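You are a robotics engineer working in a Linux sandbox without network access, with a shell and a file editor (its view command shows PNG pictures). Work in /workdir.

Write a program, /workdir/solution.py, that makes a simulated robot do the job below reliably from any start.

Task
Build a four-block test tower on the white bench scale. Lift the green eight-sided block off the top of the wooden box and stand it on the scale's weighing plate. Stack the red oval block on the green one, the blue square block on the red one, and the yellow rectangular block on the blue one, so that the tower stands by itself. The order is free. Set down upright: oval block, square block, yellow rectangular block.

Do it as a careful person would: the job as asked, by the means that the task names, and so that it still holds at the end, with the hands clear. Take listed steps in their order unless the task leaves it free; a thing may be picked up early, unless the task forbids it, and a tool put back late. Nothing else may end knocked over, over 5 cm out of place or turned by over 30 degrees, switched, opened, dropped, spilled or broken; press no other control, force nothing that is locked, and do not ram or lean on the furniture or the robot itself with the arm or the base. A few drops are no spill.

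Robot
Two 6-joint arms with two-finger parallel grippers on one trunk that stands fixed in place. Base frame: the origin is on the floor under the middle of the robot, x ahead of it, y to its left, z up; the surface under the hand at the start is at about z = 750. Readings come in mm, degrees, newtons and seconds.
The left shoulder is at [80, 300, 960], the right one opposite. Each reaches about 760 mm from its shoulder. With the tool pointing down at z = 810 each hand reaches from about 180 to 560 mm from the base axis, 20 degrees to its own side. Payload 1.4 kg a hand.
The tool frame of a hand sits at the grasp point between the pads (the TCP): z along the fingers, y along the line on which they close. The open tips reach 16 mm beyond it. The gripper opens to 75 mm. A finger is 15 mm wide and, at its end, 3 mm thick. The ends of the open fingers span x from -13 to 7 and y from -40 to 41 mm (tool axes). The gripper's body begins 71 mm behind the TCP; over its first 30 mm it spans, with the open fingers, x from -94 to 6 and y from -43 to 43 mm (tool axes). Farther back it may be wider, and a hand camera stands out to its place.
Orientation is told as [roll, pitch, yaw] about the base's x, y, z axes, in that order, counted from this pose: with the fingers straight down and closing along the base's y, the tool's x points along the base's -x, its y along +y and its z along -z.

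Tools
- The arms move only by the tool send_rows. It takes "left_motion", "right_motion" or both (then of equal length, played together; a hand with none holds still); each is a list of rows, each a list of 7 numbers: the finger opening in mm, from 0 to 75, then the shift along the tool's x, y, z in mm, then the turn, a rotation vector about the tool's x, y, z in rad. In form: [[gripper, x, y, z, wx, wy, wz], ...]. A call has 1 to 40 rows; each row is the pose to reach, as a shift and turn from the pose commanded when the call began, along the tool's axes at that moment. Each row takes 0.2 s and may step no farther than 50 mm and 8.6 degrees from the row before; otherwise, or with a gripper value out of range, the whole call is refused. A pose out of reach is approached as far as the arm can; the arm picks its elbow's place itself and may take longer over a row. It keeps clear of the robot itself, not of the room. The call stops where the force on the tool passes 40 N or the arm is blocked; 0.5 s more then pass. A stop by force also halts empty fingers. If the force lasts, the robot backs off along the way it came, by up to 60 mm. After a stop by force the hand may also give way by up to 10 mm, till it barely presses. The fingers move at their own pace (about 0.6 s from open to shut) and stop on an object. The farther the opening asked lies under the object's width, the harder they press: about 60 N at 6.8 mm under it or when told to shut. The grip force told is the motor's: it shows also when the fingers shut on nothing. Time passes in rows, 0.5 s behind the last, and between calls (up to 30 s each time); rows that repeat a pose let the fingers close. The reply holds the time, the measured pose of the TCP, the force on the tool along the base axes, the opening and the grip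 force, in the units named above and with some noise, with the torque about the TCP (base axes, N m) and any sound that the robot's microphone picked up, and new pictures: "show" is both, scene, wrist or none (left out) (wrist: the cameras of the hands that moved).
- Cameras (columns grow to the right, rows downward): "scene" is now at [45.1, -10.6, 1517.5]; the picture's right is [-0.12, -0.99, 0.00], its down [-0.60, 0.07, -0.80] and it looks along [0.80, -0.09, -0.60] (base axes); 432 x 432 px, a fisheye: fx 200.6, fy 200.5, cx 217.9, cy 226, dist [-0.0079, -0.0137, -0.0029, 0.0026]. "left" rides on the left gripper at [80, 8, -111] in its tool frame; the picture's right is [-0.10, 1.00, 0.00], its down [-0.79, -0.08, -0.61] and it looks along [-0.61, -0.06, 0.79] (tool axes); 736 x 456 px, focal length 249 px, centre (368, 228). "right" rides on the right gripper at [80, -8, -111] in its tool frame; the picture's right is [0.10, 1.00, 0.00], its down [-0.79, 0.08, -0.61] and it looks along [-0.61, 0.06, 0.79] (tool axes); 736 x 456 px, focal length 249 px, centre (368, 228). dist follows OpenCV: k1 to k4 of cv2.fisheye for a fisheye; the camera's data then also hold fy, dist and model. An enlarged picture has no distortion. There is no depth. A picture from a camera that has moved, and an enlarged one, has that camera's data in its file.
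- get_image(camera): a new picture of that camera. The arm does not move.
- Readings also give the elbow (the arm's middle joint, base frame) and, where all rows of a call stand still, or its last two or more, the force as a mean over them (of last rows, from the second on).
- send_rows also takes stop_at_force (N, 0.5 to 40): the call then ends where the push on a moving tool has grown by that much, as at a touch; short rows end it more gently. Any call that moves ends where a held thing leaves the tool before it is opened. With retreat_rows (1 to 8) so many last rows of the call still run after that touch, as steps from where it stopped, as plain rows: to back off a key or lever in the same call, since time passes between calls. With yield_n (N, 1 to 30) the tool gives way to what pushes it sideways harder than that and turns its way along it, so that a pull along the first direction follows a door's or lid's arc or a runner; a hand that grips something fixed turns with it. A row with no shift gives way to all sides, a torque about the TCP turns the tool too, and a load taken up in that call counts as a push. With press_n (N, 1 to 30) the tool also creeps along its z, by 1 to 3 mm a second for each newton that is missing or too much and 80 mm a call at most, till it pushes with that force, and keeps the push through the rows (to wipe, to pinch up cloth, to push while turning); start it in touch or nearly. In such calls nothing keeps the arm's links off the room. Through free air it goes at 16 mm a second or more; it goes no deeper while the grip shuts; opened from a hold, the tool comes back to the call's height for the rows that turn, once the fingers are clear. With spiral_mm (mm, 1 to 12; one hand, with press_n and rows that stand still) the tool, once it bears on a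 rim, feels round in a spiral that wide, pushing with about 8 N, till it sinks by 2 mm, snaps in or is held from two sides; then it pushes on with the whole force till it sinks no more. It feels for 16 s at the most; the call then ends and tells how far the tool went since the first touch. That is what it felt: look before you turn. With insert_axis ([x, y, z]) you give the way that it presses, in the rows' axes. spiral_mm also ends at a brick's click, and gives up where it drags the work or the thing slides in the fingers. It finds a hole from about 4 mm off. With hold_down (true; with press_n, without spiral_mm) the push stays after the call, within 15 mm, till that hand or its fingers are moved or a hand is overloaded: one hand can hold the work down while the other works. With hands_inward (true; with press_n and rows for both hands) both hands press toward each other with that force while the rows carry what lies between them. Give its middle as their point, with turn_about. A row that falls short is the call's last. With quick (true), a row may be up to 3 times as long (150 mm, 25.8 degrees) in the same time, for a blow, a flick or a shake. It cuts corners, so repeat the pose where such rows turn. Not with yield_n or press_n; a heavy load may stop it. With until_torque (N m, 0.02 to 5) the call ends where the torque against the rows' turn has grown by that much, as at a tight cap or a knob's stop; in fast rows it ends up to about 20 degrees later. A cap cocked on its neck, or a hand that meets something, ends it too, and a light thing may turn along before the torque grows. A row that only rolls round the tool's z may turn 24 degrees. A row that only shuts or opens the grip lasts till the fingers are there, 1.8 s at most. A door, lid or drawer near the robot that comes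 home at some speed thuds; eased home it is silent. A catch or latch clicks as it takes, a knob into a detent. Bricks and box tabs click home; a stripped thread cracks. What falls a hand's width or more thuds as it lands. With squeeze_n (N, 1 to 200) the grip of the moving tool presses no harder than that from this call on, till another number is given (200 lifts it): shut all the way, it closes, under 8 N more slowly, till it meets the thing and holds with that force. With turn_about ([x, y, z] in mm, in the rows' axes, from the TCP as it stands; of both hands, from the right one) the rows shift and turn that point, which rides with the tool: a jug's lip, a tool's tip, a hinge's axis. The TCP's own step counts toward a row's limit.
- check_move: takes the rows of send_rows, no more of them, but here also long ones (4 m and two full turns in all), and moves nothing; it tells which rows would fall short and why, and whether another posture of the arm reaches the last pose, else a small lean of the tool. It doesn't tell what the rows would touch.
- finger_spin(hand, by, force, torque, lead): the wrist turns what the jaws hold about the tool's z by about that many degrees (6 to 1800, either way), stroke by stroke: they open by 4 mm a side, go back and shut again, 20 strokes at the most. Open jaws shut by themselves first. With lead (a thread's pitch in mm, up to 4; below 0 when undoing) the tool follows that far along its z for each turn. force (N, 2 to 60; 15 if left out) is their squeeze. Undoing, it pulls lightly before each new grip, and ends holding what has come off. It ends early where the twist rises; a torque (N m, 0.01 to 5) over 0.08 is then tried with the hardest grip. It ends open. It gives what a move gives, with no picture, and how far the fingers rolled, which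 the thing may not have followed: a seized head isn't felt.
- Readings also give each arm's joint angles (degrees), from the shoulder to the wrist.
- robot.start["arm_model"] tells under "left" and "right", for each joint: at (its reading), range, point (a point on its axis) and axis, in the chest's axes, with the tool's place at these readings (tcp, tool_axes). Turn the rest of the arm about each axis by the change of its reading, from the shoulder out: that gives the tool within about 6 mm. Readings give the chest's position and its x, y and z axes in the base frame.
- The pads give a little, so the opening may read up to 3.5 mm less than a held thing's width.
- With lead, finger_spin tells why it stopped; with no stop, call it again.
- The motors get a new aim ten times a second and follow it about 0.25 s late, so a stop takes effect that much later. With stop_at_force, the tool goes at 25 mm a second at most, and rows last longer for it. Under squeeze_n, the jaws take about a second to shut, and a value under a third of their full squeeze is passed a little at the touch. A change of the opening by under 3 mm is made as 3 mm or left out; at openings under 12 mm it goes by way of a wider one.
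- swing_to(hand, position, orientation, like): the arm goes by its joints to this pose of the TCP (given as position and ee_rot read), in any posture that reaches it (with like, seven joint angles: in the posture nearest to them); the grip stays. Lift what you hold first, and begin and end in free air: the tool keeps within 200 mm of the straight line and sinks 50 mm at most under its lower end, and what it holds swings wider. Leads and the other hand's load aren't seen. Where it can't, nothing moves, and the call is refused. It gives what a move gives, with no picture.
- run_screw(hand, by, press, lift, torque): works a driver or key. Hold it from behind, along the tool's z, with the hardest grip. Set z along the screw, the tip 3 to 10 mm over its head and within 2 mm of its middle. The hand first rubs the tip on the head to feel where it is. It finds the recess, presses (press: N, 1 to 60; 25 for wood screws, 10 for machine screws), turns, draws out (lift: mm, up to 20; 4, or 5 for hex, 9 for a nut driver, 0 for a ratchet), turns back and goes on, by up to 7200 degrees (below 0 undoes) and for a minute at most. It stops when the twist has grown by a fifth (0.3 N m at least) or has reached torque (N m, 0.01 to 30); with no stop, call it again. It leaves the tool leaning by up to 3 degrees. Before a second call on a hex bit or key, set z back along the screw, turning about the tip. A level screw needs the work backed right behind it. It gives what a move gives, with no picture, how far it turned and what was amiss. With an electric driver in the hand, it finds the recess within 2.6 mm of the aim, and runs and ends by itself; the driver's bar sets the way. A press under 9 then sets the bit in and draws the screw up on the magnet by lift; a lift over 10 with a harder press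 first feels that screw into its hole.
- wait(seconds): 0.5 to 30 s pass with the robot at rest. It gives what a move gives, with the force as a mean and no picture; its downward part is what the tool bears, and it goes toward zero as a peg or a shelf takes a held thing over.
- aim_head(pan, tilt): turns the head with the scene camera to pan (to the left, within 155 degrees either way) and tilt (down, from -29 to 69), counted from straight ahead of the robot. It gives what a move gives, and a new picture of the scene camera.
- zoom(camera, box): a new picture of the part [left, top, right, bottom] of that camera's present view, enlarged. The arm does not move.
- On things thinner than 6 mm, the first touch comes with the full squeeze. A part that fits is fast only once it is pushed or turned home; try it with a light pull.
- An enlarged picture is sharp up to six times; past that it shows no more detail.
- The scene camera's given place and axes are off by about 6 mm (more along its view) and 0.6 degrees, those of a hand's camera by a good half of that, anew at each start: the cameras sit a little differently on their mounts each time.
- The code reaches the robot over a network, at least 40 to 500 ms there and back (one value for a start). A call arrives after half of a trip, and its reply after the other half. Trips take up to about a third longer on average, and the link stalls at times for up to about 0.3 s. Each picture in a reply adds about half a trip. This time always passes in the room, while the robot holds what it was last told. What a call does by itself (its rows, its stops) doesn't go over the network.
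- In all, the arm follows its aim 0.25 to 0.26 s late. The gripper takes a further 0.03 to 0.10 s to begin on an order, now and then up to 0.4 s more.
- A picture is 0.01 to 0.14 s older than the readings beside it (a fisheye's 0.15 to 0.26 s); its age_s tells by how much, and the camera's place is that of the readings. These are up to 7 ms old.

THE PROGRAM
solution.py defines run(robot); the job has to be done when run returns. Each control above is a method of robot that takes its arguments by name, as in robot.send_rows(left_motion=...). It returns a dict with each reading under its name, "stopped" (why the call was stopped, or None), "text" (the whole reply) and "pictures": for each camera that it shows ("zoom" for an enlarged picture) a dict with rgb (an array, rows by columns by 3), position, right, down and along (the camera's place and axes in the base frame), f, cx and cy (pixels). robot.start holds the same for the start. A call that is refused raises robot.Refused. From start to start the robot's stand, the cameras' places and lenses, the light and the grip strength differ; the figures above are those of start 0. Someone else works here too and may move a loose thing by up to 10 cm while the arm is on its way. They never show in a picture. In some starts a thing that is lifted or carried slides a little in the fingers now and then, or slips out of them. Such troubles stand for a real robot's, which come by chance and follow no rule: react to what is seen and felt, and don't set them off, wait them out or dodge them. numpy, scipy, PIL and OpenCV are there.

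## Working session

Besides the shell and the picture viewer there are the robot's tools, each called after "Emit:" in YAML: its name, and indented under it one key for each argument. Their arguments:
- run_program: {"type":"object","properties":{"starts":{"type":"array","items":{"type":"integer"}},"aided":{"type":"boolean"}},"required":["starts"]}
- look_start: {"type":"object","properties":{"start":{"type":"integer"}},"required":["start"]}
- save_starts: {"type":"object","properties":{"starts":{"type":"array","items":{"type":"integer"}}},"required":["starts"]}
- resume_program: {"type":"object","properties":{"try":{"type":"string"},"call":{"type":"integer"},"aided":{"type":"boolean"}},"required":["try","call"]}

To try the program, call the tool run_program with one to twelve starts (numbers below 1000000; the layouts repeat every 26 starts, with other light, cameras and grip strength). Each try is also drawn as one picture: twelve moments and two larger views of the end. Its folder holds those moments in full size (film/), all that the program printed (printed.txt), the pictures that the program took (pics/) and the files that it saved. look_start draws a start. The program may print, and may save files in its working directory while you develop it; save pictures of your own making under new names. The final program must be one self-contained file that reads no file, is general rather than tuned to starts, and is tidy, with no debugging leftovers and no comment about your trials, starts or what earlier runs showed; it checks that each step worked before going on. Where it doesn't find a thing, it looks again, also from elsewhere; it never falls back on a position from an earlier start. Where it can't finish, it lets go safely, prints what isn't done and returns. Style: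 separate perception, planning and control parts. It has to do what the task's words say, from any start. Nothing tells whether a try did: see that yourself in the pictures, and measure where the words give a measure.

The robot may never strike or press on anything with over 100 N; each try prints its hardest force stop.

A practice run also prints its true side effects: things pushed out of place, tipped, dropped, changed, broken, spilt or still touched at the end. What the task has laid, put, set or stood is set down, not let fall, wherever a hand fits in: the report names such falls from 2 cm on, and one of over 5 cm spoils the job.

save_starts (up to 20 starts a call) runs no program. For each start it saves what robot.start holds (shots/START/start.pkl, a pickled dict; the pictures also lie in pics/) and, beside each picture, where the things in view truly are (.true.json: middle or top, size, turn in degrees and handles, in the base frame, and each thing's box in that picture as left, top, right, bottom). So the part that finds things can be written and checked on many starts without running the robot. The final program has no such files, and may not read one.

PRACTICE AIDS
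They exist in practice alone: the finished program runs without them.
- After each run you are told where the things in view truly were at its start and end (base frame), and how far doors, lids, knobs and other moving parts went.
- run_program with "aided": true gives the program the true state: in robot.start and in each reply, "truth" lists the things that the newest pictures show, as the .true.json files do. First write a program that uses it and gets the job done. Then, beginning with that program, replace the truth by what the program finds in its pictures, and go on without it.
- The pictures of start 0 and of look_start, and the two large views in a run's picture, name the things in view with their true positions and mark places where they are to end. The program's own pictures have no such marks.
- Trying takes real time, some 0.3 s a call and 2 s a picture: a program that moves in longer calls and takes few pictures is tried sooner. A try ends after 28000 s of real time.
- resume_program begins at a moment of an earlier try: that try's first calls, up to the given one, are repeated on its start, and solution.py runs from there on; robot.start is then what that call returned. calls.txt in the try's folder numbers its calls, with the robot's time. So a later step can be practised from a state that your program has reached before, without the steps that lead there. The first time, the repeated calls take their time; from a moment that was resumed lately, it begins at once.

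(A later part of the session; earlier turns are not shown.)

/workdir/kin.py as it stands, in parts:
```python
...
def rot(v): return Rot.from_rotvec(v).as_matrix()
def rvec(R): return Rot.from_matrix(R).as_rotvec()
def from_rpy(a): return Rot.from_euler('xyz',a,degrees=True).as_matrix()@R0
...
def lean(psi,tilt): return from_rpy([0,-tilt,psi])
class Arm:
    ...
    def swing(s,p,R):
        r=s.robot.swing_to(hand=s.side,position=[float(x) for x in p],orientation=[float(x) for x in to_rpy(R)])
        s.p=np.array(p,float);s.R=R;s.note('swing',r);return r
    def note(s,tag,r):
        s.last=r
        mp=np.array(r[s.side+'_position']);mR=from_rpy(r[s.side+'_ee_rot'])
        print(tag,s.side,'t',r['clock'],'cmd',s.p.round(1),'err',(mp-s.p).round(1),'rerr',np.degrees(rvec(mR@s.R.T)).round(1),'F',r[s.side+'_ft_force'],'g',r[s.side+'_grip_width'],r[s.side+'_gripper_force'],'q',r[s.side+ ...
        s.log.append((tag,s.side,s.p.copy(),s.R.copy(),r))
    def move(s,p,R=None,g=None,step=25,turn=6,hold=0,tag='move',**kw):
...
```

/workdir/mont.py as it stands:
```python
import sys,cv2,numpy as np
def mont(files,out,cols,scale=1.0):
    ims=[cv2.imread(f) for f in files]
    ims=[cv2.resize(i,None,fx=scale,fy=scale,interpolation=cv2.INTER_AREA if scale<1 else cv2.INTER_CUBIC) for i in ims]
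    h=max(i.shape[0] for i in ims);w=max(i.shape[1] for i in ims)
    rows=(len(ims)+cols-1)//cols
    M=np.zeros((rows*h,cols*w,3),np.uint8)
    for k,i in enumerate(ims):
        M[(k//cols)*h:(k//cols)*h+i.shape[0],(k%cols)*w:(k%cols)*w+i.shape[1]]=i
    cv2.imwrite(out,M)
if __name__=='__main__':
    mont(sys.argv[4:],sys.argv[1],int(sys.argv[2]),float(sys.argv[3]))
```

View /workdir/runs/003_start1/film.png

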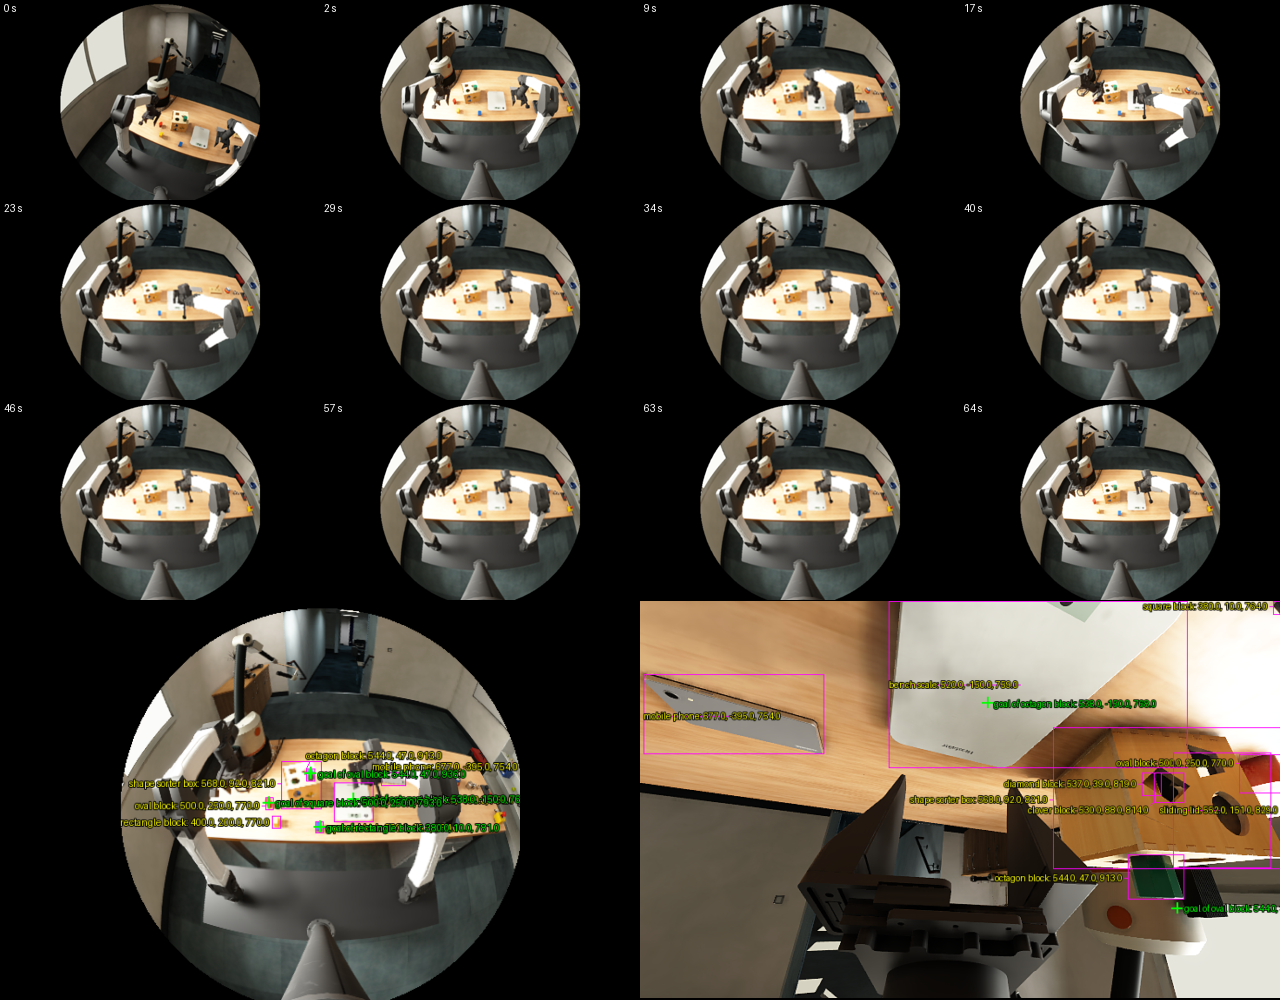

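```bash
cd /workdir; P=runs/003_start1/pics; python3 mont.py pics/m1.png 2 1 $P/002_zoom.png $P/005_right.png $P/007_left.png $P/008_zoom.png $P/011_left.png $P/010_right.png; cat $P/008_zoom.json; cat $P/007_left.json; python3 -c "
import pickle
l=pickle.load(open('runs/003_start1/log.pkl','rb'))
for e in l[:10]:
    r=e[4]; print(e[0],[k for k in r.keys() if 'left_' not in k and 'right_' not in k])
print(l[4][4]['truth'])
"
```

```text
{"position": [423.6, 267.3, 974.5], "right": [0.9963, -0.0568, 0.0646], "down": [-0.0715, -0.13, 0.9889], "along": [-0.0478, -0.9898, -0.1336], "f": 324.8, "cx": 365.4, "cy": 231.9, "age_s": 0.022}{"position": [423.7, 267.4, 974.5], "right": [0.9963, -0.0569, 0.0648], "down": [-0.0717, -0.1297, 0.9889], "along": [-0.0478, -0.9899, -0.1334], "f": 249.3, "cx": 368.0, "cy": 228.0, "age_s": 0.049}head ['stopped', 'text', 'clock', 'chest position', 'chest axes', 'head pan, tilt', 'truth', 'pictures']
zoom ['stopped', 'text', '2.41 times; it has an f, cx and cy of its own', 'truth', 'pictures']
move ['stopped', 'text', 'clock', "right joints allow a turn about the tool's z of", 'chest position', 'chest axes', 'head pan, tilt', 'truth', 'pictures']
move ['stopped', 'text', 'clock', "left joints allow a turn about the tool's z of", 'chest position', 'chest axes', 'head pan, tilt', 'truth', 'pictures']
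move ['stopped', 'text', 'clock', "right joints allow a turn about the tool's z of", 'chest position', 'chest axes', 'head pan, tilt', 'truth', 'pictures']
move ['stopped', 'text', 'clock', "left joints allow a turn about the tool's z of", 'chest position', 'chest axes', 'head pan, tilt', 'truth', 'pictures']
zoom ['stopped', 'text', '1.30 times; it has an f, cx and cy of its own', 'truth', 'pictures']
move ['stopped', 'text', 'clock', "right joints allow a turn about the tool's z of", 'chest position', 'chest axes', 'head pan, tilt', 'truth', 'pictures']
img ['stopped', 'text', 'taken', 'truth', 'pictures']
move ['stopped', 'text', 'clock', "left joints allow a turn about the tool's z of", 'chest position', 'chest axes', 'head pan, tilt', 'truth', 'pictures']
[{'name': 'octagon block', 'centre': [544.0, 47.0, 913.0], 'size': [33.0, 33.0, 40.0], 'yaw': -90.0, 'tilt': 0, 'foot_top_z': [893.0, 933.0]}, {'name': 'bench scale pan', 'top': [538.0, -150.0, 768.0], 'size': [146.0, 140.0], 'yaw': -90.0}, {'name': 'oval block', 'centre': [500.0, 250.0, 770.0], 'size': [31.0, 45.0, 40.0], 'yaw': -90.0, 'tilt': 0, 'foot_top_z': [750.0, 790.0]}, {'name': 'square block', 'centre': [380.0, 10.0, 764.0], 'size': [28.0, 28.0, 40.0], 'yaw': -90.0, 'tilt': 90, 'foot_top_z': [750.0, 778.0]}, {'name': 'rectangle block', 'centre': [400.0, 200.0, 770.0], 'size': [24.0, 38.0, 40.0], 'yaw': -90.0, 'tilt': 0, 'foot_top_z': [750.0, 790.0]}, {'name': 'bench scale tare button', 'centre': [434.0, -205.0, 769.0], 'handles': [[434.0, -205.0, 771.0]], 'moves': 'slides', 'axis': [0.0, 0.0, -1.0], 'now': -0.0, 'shut_open': [0.0, 2.0]}, {'name': 'bench scale', 'centre': [520.0, -150.0, 759.0], 'size': [170.0, 220.0, 18.0], 'yaw': -90.0, 'tilt': 0, 'foot_top_z': [750.0, 768.0]}, {'name': 'diamond block', 'centre':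 [537.0, 39.0, 819.0], 'size': [49.0, 40.0, 40.0], 'yaw': -40.0, 'tilt': 0, 'foot_top_z': [799.0, 839.0]}, {'name': 'parallelogram block', 'centre': [535.0, 51.0, 779.0], 'size': [42.0, 23.0, 40.0], 'yaw': -70.0, 'tilt': 0, 'foot_top_z': [759.0, 799.0]}, {'name': 'clover block', 'centre': [530.0, 88.0, 814.0], 'size': [36.0, 36.0, 40.0], 'yaw': -4.0, 'tilt': 79, 'foot_top_z': [792.0, 836.0]}, {'name': 'shape sorter box', 'centre': [568.0, 92.0, 821.0], 'size': [142.0, 140.0, 143.0], 'yaw': -74.0, 'tilt': 0, 'foot_top_z': [750.0, 893.0]}, {'name': 'hexagon block', 'centre': [525.0, 92.0, 776.0], 'size': [38.0, 33.0, 40.0], 'yaw': -70.0, 'tilt': 90, 'foot_top_z': [759.0, 793.0]}, {'name': 'sliding lid', 'centre': [552.0, 151.0, 829.0], 'handles': [[547.0, 152.0, 866.0]], 'moves': 'slides', 'axis': [0.0, 0.0, 1.0], 'now': -0.0, 'shut_open': [0.0, 120.0]}, {'name': 'pentagon block', 'centre': [611.0, 98.0, 779.0], 'size': [37.0, 35.0, 40.0], 'yaw': -54.0, 'tilt': 0, 'foot_top_z': [759.0, 799.0]}, {'name': 'trapezoid block', 'centre': [598.0, 140.0, 779.0], 'size': [30.0, 40.0, 40.0], 'yaw': 106.0, 'tilt': 0, 'foot_top_z': [759.0, 799.0]}, {'name': 'network plug', 'centre': [672.0, 447.0, 776.0], 'size': [13.0, 10.0, 39.0], 'yaw': -100.0, 'tilt': 90, 'foot_top_z': [771.0, 781.0]}]
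```

View /workdir/pics/m1.png

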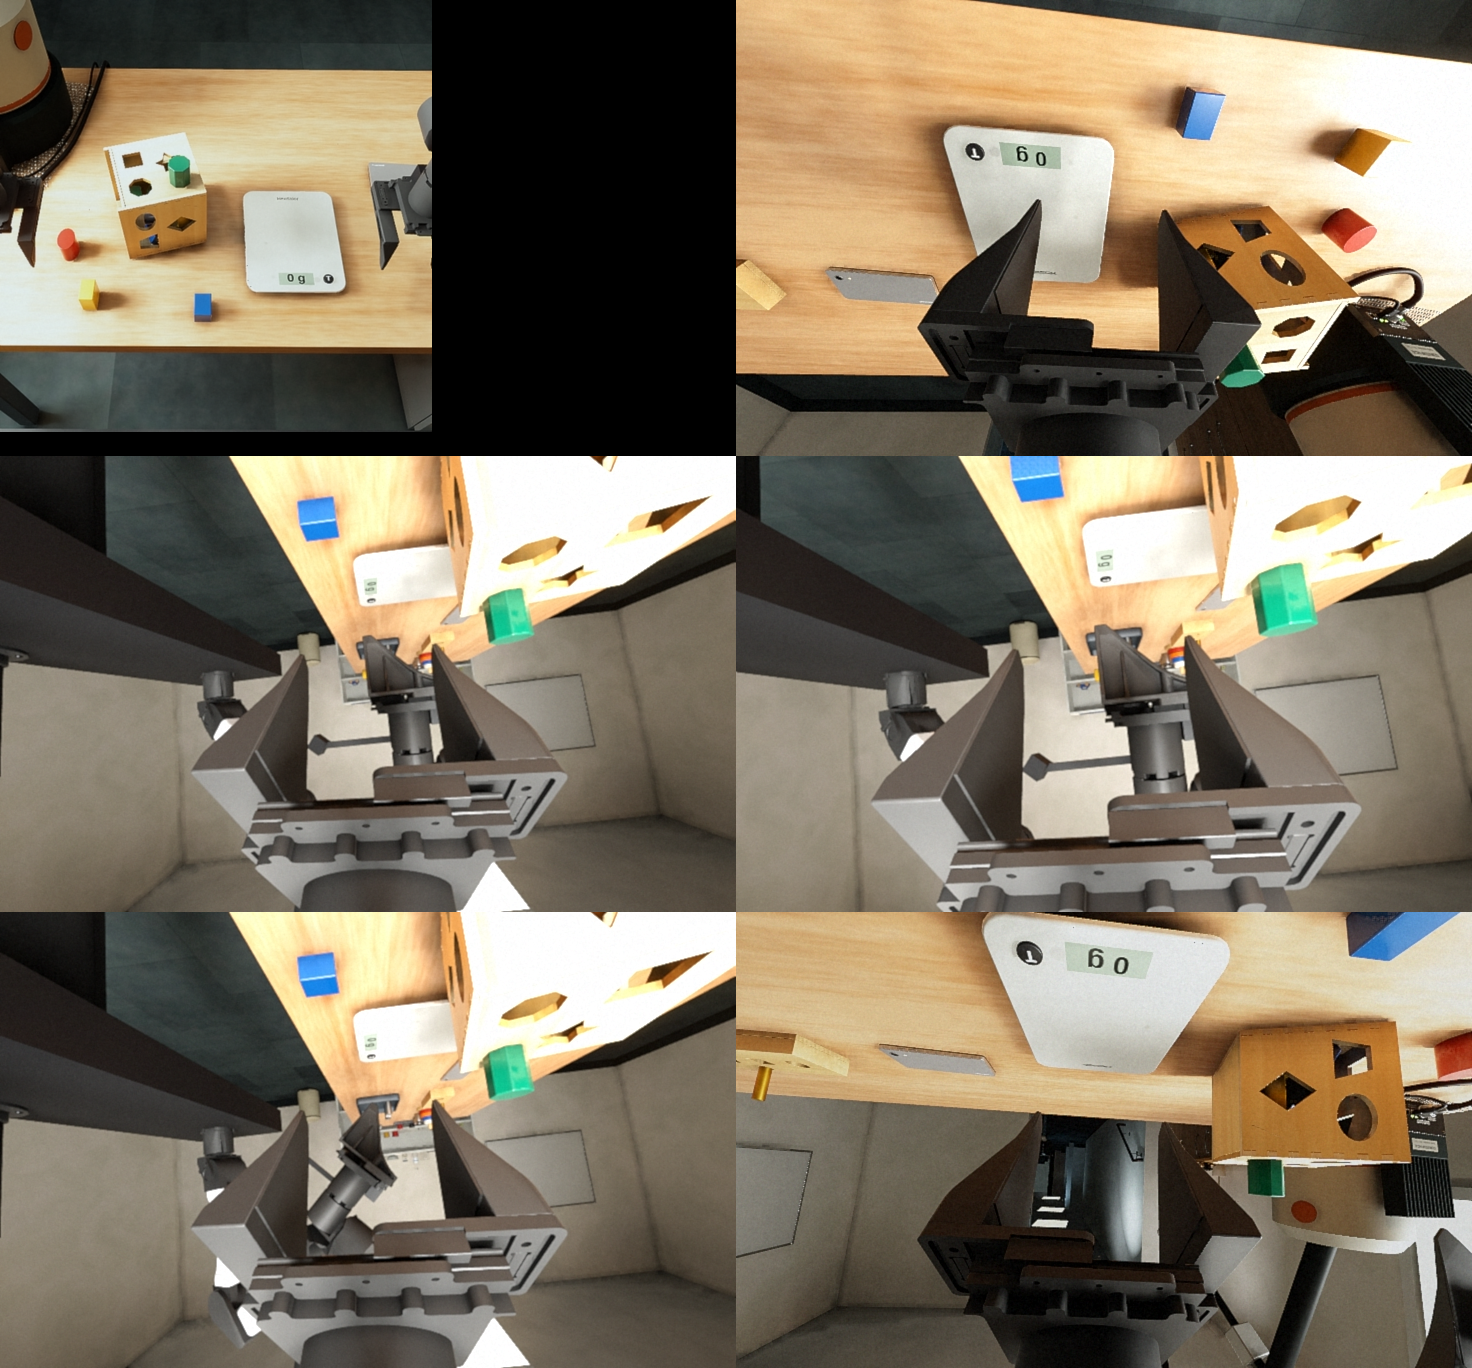

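```bash
cd /workdir; cat >> kin.py <<'E'
class Chain:
    def __init__(s,start,side):
        m=start['arm_model'][side]
        s.use=[i for i,a in enumerate(m['axis']) if np.linalg.norm(a)>0.5]
        C=np.array(start['chest axes'],float).T;c=np.array(start['chest position'],float)
        s.at=np.radians(np.array(m['at'])[s.use]);s.rng=np.radians(np.array(m['range'])[s.use])
        s.pt=np.array(m['point'])[s.use]@C.T+c
        ax=np.array(m['axis'])[s.use]@C.T;s.ax=ax/np.linalg.norm(ax,axis=1)[:,None]
        s.tcp=C@np.array(m['tcp'])+c
        u,_,v=np.linalg.svd(C@np.array(m['tool_axes']).T);s.R=u@v
    def fk(s,q,jac=False):
        R=np.eye(3);t=np.zeros(3);P=[];A=[]
        for a,p,d in zip(s.ax,s.pt,q-s.at):
            P.append(R@p+t);A.append(R@a)
            Q=rot(a*d);t=t+R@(p-Q@p);R=R@Q
        p=R@s.tcp+t
        if not jac: return p,R@s.R
        A=np.array(A);P=np.array(P)
        return p,R@s.R,np.vstack([np.cross(A,p-P).T,A.T])
    def ik(s,p,R,q=None):
        q=s.at.copy() if q is None else q.copy()
        W=np.array([1,1,1,200,200,200.])
        for it in range(60):
            pp,RR,J=s.fk(q,True)
            e=np.r_[p-pp,rvec(R@RR.T)]*W
            if np.linalg.norm(e)<0.005: break
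            J=J*W[:,None]
            dq=np.linalg.solve(J.T@J+25*np.eye(6),J.T@e)
            dq*=min(1,0.4/np.abs(dq).max())
            q=np.clip(q+dq,s.rng[:,0],s.rng[:,1])
        return q,np.linalg.norm(e)
E
python3 -c "
from kin import *
np.set_printoptions(suppress=True,linewidth=200,precision=2)
st=pickle.load(open('shots/1/start.pkl','rb'))
l=pickle.load(open('runs/003_start1/log.pkl','rb'))
for tag,side,p,R,r in l:
    if side is None: continue
    c=Chain(st,side)
    q=np.radians(np.array(r[side+'_joint angles'])[c.use])
    pp,RR=c.fk(q)
    mp=np.array(r[side+'_position']);mR=from_rpy(r[side+'_ee_rot'])
    qm,_=c.ik(mp,mR,q); qc,_=c.ik(p,R,q)
    print(side,pp-mp,np.degrees(rvec(RR@mR.T)),np.degrees(qm),'e',np.degrees(qc-qm))
"
```

```text
right [-0.06  0.05  0.27] [ 0.01 -0.01 -0.  ] [ 0.09 25.52 68.94 85.76 89.51 -0.41] e [-0.27  0.54 -1.04  0.4  -0.   -0.27]
left [-0.11 -0.02 -0.15] [-0.   0.1 -0. ] [ 0.3  26.43 67.65 86.62 90.4  -0.3 ] e [-0.03  0.36 -0.69  0.43  0.   -0.03]
right [-0.01 -0.03  0.04] [-0.02  0.01 -0.  ] [28.4  44.38 60.84 74.56 89.79 28.2 ] e [ 0.16  0.99 -1.24  0.49  0.22  0.36]
left [ 0.   -0.08  0.42] [-0.01 -0.07  0.03] [ 12.89  17.89  94.57  54.75  46.79 -71.35] e [ 0.19  0.71 -0.41 -0.26 -0.33 -0.46]
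right [-0.16 -0.19  0.23] [-0.02 -0.02 -0.03] [ 28.6    5.07 127.08   7.05 109.56  21.59] e [ 0.12 -0.54  0.31 -0.22  0.31 -0.42]
left [-0.09  0.12 -0.01] [ 0. -0. -0.] [ 0.42 25.42 68.56 85.92 89.9   0.02] e [-0.39  0.51 -0.49  0.08  0.1   0.01]
right [0.07 0.03 0.4 ] [0.04 0.   0.04] [14.72 29.72 91.96 27.93 90.36 -0.07] e [-0.15  0.66 -0.62  0.36 -0.58 -0.31]
right [ 0.05 -0.26  0.03] [-0.04 -0.02 -0.01] [14.72 30.01 91.88 28.01 90.36 -0.07] e [-0.15  0.51 -0.27 -0.13 -0.58 -0.3 ]
right [0.23 0.04 0.57] [-0.02 -0.12 -0.01] [14.68 30.07 91.89 27.95 90.35 -0.1 ] e [-0.12  0.59 -0.02 -0.47 -0.56 -0.28]
right [ 0.04 -0.03  0.37] [-0.04 -0.02 -0.01] [14.69 30.23 91.95 27.64 90.35 -0.1 ] e [-0.12  0.58  0.18 -0.56 -0.56 -0.28]
right [-0.46  0.31 -0.15] [-0.07  0.08 -0.01] [14.63 30.3  92.   27.31 90.32 -0.15] e [-0.06  0.65  0.38 -0.63 -0.53 -0.23]
right [0.12 0.04 0.12] [-0.04 -0.02 -0.01] [14.68 30.39 92.14 26.88 90.34 -0.11] e [-0.11  0.71  0.48 -0.59 -0.56 -0.27]
right [ 0.22 -0.06  0.12] [-0.04 -0.02 -0.01] [14.7  30.37 92.17 26.87 90.35 -0.09] e [-0.13  0.58  0.21 -0.19 -0.56 -0.29]
right [0.04 0.52 0.02] [0.04 0.   0.04] [14.65 30.37 92.15 26.89 90.33 -0.13] e [-0.09  0.43 -0.02  0.19 -0.54 -0.25]
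right [0.23 0.24 0.08] [-0.04 -0.02 -0.01] [14.66 30.35 92.19 26.97 90.33 -0.12] e [-0.09  0.31 -0.32  0.51 -0.55 -0.25]
right [-0.12  0.03 -0.01] [-0.04 -0.02 -0.01] [14.67 30.43 92.05 27.43 90.34 -0.11] e [-0.11  0.09 -0.44  0.45 -0.55 -0.27]
right [ 0.17 -0.09  0.24] [-0.04 -0.02 -0.01] [14.7  30.39 91.66 27.95 90.35 -0.09] e [-0.13 -0.01 -0.31  0.33 -0.57 -0.29]
right [-0.03  0.2   0.48] [0.04 0.   0.04] [14.69 30.44 91.35 28.02 90.35 -0.09] e [-0.2   0.35 -0.65  0.49 -0.6  -0.34]
right [-0.11 -0.1  -0.18] [ 0.04  0.   -0.06] [14.62 30.72 90.62 28.27 90.31 -0.16] e [-0.19  0.48 -0.56  0.48 -0.59 -0.34]
right [0.19 0.12 0.55] [-0.01 -0.01  0.02] [14.59 31.1  89.83 28.58 90.3  -0.18] e [-0.22  0.52 -0.42  0.4  -0.61 -0.37]
right [0.19 0.05 0.14] [-0.01 -0.01  0.02] [14.6  31.27 89.47 28.86 90.3  -0.18] e [-0.3   0.76 -0.71  0.36 -0.65 -0.43]
right [0.1  0.11 0.28] [ 0.02 -0.11  0.02] [14.59 31.97 88.51 29.12 90.3  -0.18] e [-0.35  0.48 -0.42  0.34 -0.67 -0.48]
right [-0.41  0.18 -0.49] [-0.03  0.09  0.02] [14.56 31.87 88.66 28.98 90.28 -0.21] e [-0.26  0.16  0.1   0.25 -0.63 -0.4 ]
right [-0.17  0.01  0.23] [-0.01 -0.01  0.02] [14.59 31.86 88.66 28.99 90.3  -0.18] e [-0.23 -0.24  0.75 -0.01 -0.61 -0.37]
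right [-0.01  0.71  0.25] [-0.01 -0.01  0.12] [14.62 31.79 89.68 28.95 90.31 -0.16] e [-0.19 -0.59  0.39 -0.2  -0.59 -0.33]
right [0.32 0.18 0.65] [ 0.07 -0.09 -0.06] [14.7  31.75 90.04 28.92 90.3  -0.18] e [-0.2  -0.96  0.67 -0.41 -0.55 -0.26]
right [-0.15  0.2  -0.05] [-0.   -0.01  0.02] [14.67 31.32 90.65 28.94 90.29 -0.2 ] e [-0.11 -0.94  0.7  -0.65 -0.51 -0.18]
right [-0.18  0.48  0.25] [0.04 0.   0.04] [14.75 31.33 90.7  28.87 90.33 -0.13] e [ 0.07 -0.85  0.48 -0.53 -0.42 -0.03]
right [-0.11 -0.    0.05] [-0.04 -0.02 -0.01] [14.88 31.33 90.66 28.92 90.34 -0.11] e [ 0.2  -0.74  0.36 -0.52 -0.3   0.17]
right [-0.09 -0.35  0.05] [-0.03 -0.02 -0.04] [15.22 31.35 90.63 28.93 90.36  0.11] e [ 0.11 -0.64  0.21 -0.47 -0.19  0.18]
right [-0.19  0.3  -0.15] [-0.02 -0.02  0.04] [15.45 31.32 90.63 28.96 90.37  0.3 ] e [ 0.14 -0.5   0.03 -0.43 -0.08  0.21]
right [-0.17 -0.16 -0.05] [-0.01 -0.02  0.02] [15.71 31.35 90.61 28.96 90.4   0.53] e [ 0.14 -0.41 -0.13 -0.36  0.03  0.2 ]
right [-0.15 -0.35 -0.05] [-0.04  0.08  0.02] [15.64 31.28 90.75 28.78 90.41  0.55] e [-0.05 -0.46 -0.09 -0.26 -0.12 -0.04]
right [-0.23 -0.15 -0.35] [-0.04  0.08 -0.08] [15.5  31.26 90.7  28.85 90.35  0.43] e [-0.16 -0.56  0.13 -0.38 -0.18 -0.15]
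right [-0.22  0.39  0.34] [ 0.03 -0.    0.05] [15.36 31.26 90.69 28.86 90.33  0.4 ] e [-0.28 -0.66  0.32 -0.46 -0.28 -0.33]
right [0.05 0.12 0.44] [ 0.06  0.01 -0.01] [15.11 31.22 90.77 28.82 90.35  0.27] e [-0.29 -0.74  0.42 -0.48 -0.44 -0.43]
right [-0.1   0.57  0.54] [-0.03 -0.02  0.06] [14.92 31.23 90.77 28.8  90.26  0.1 ] e [-0.35 -0.85  0.58 -0.52 -0.48 -0.48]
right [-0.52  0.63 -0.01] [0.03 0.1  0.11] [14.93 31.2  90.82 28.79 90.37  0.12] e [-0.37 -0.82  0.53 -0.5  -0.58 -0.49]
```

```bash
cd /workdir; cat kin.py > solution.py; cat >> solution.py <<'E'
def proj(pic,P):
    d=np.array(P)-pic['position'];v=np.array([d@pic['right'],d@pic['down'],d@pic['along']])
    if pic.get('model')=='fisheye':
        r=np.hypot(v[0],v[1]);th=np.arctan2(r,v[2]);k=pic['dist']
        td=th*(1+k[0]*th**2+k[1]*th**4+k[2]*th**6+k[3]*th**8)
        return np.array([pic['cx'],pic['cy']])+v[:2]/r*td*np.array([pic['f'],pic['fy']])
    return np.array([pic['cx'],pic['cy']])+v[:2]/v[2]*pic['f']
def run(robot):
    log=[]
    L=Arm(robot,'left',log);R=Arm(robot,'right',log)
    T={t['name']:t for t in robot.start['truth']}
    def zoom(cam,box,tag):
        r=robot.zoom(camera=cam,box=[int(x) for x in box]);log.append((tag,cam,None,None,r))
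    L.swing([340,380,930],lean(10,10));R.swing([300,-450,930],lean(-20,10))
    r=robot.aim_head(pan=0,tilt=58);log.append(('head',None,None,None,r));sc=r['pictures']['scene']
    zoom('scene',[140,150,300,310],'over')
    C={n:np.array(T[n+' block']['centre']) for n in ['octagon','oval','square','rectangle']}
    for n,c in C.items():
        u=proj(sc,c);zoom('scene',[u[0]-36,u[1]-36,u[0]+36,u[1]+36],'sz '+n)
    def hover(A,c,psi,tilt,back,tag):
        Rr=lean(psi,tilt);p=np.array(c)-Rr[:,2]*back
        A.move([A.p[0],A.p[1],max(A.p[2],p[2])],step=40)
        A.move([p[0],p[1],A.p[2]],Rr,step=40,turn=8)
        r=A.move(p,Rr,show='wrist',tag=tag,hold=2)
        u=proj(r['pictures'][A.side],c)
        zoom(A.side,[u[0]-120,u[1]-75,u[0]+120,u[1]+75],'z '+tag)
    hover(L,C['oval']+[0,0,6],0,15,60,'oval')
    L.move(L.p+[-40,0,50])
    hover(L,C['rectangle']+[0,0,6],0,10,60,'rectangle')
    L.move(L.p+[0,0,80]);L.move([340,380,930],lean(10,10),step=40)
    hover(R,C['square']+[0,0,6],0,25,60,'square')
    R.move(R.p+[0,-50,130])
    hover(R,C['octagon']+[0,0,6],45,45,60,'octagon')
    R.move(R.p+[-60,-60,0])
    pan=np.array(T['bench scale pan']['top'])
    hover(R,pan+[0,0,40],15,45,30,'pan45')
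    hover(R,pan+[0,0,100],15,70,30,'pan70')
    hover(R,pan+[0,0,100],15,30,30,'pan30')
    ch=Chain(robot.start,'right')
    def rows_q(qs,tag):
        rows=[]
        for q in qs:
            p,Rr=ch.fk(q);rows.append([75.]+[float(x) for x in np.r_[R.R.T@(p-R.p),rvec(R.R.T@Rr)]])
        r=robot.send_rows(right_motion=rows);R.p,R.R=p,Rr;R.note(tag,r)
    q0,_=ch.ik(R.p,R.R)
    sg=np.array([1,1,-1,1,1,1])
    for a in list(np.arange(0.3,1.9,0.3))+list(np.arange(1.5,-1.9,-0.3))+list(np.arange(-1.5,0.1,0.3)):
        rows_q([q0+np.radians(a)*sg],'cyc')
    d=np.radians([0.25,0.7,0.6,0.5,0.55,0.3])*sg
    rng=np.random.default_rng(0)
    for k in range(8):
        q=q0+np.radians(rng.uniform(-1,1,6))
        n=1 if k%2 else 2
        qs=[q+d*a for a in [2.2,-1.9,1.6,-1.3,1.1,-0.9,0.7,-0.5] for _ in range(n)]+[q]
        rows_q(qs,'dith%d'%n)
    pickle.dump(log,open('log.pkl','wb'))
E
```

```text
(no output)
```

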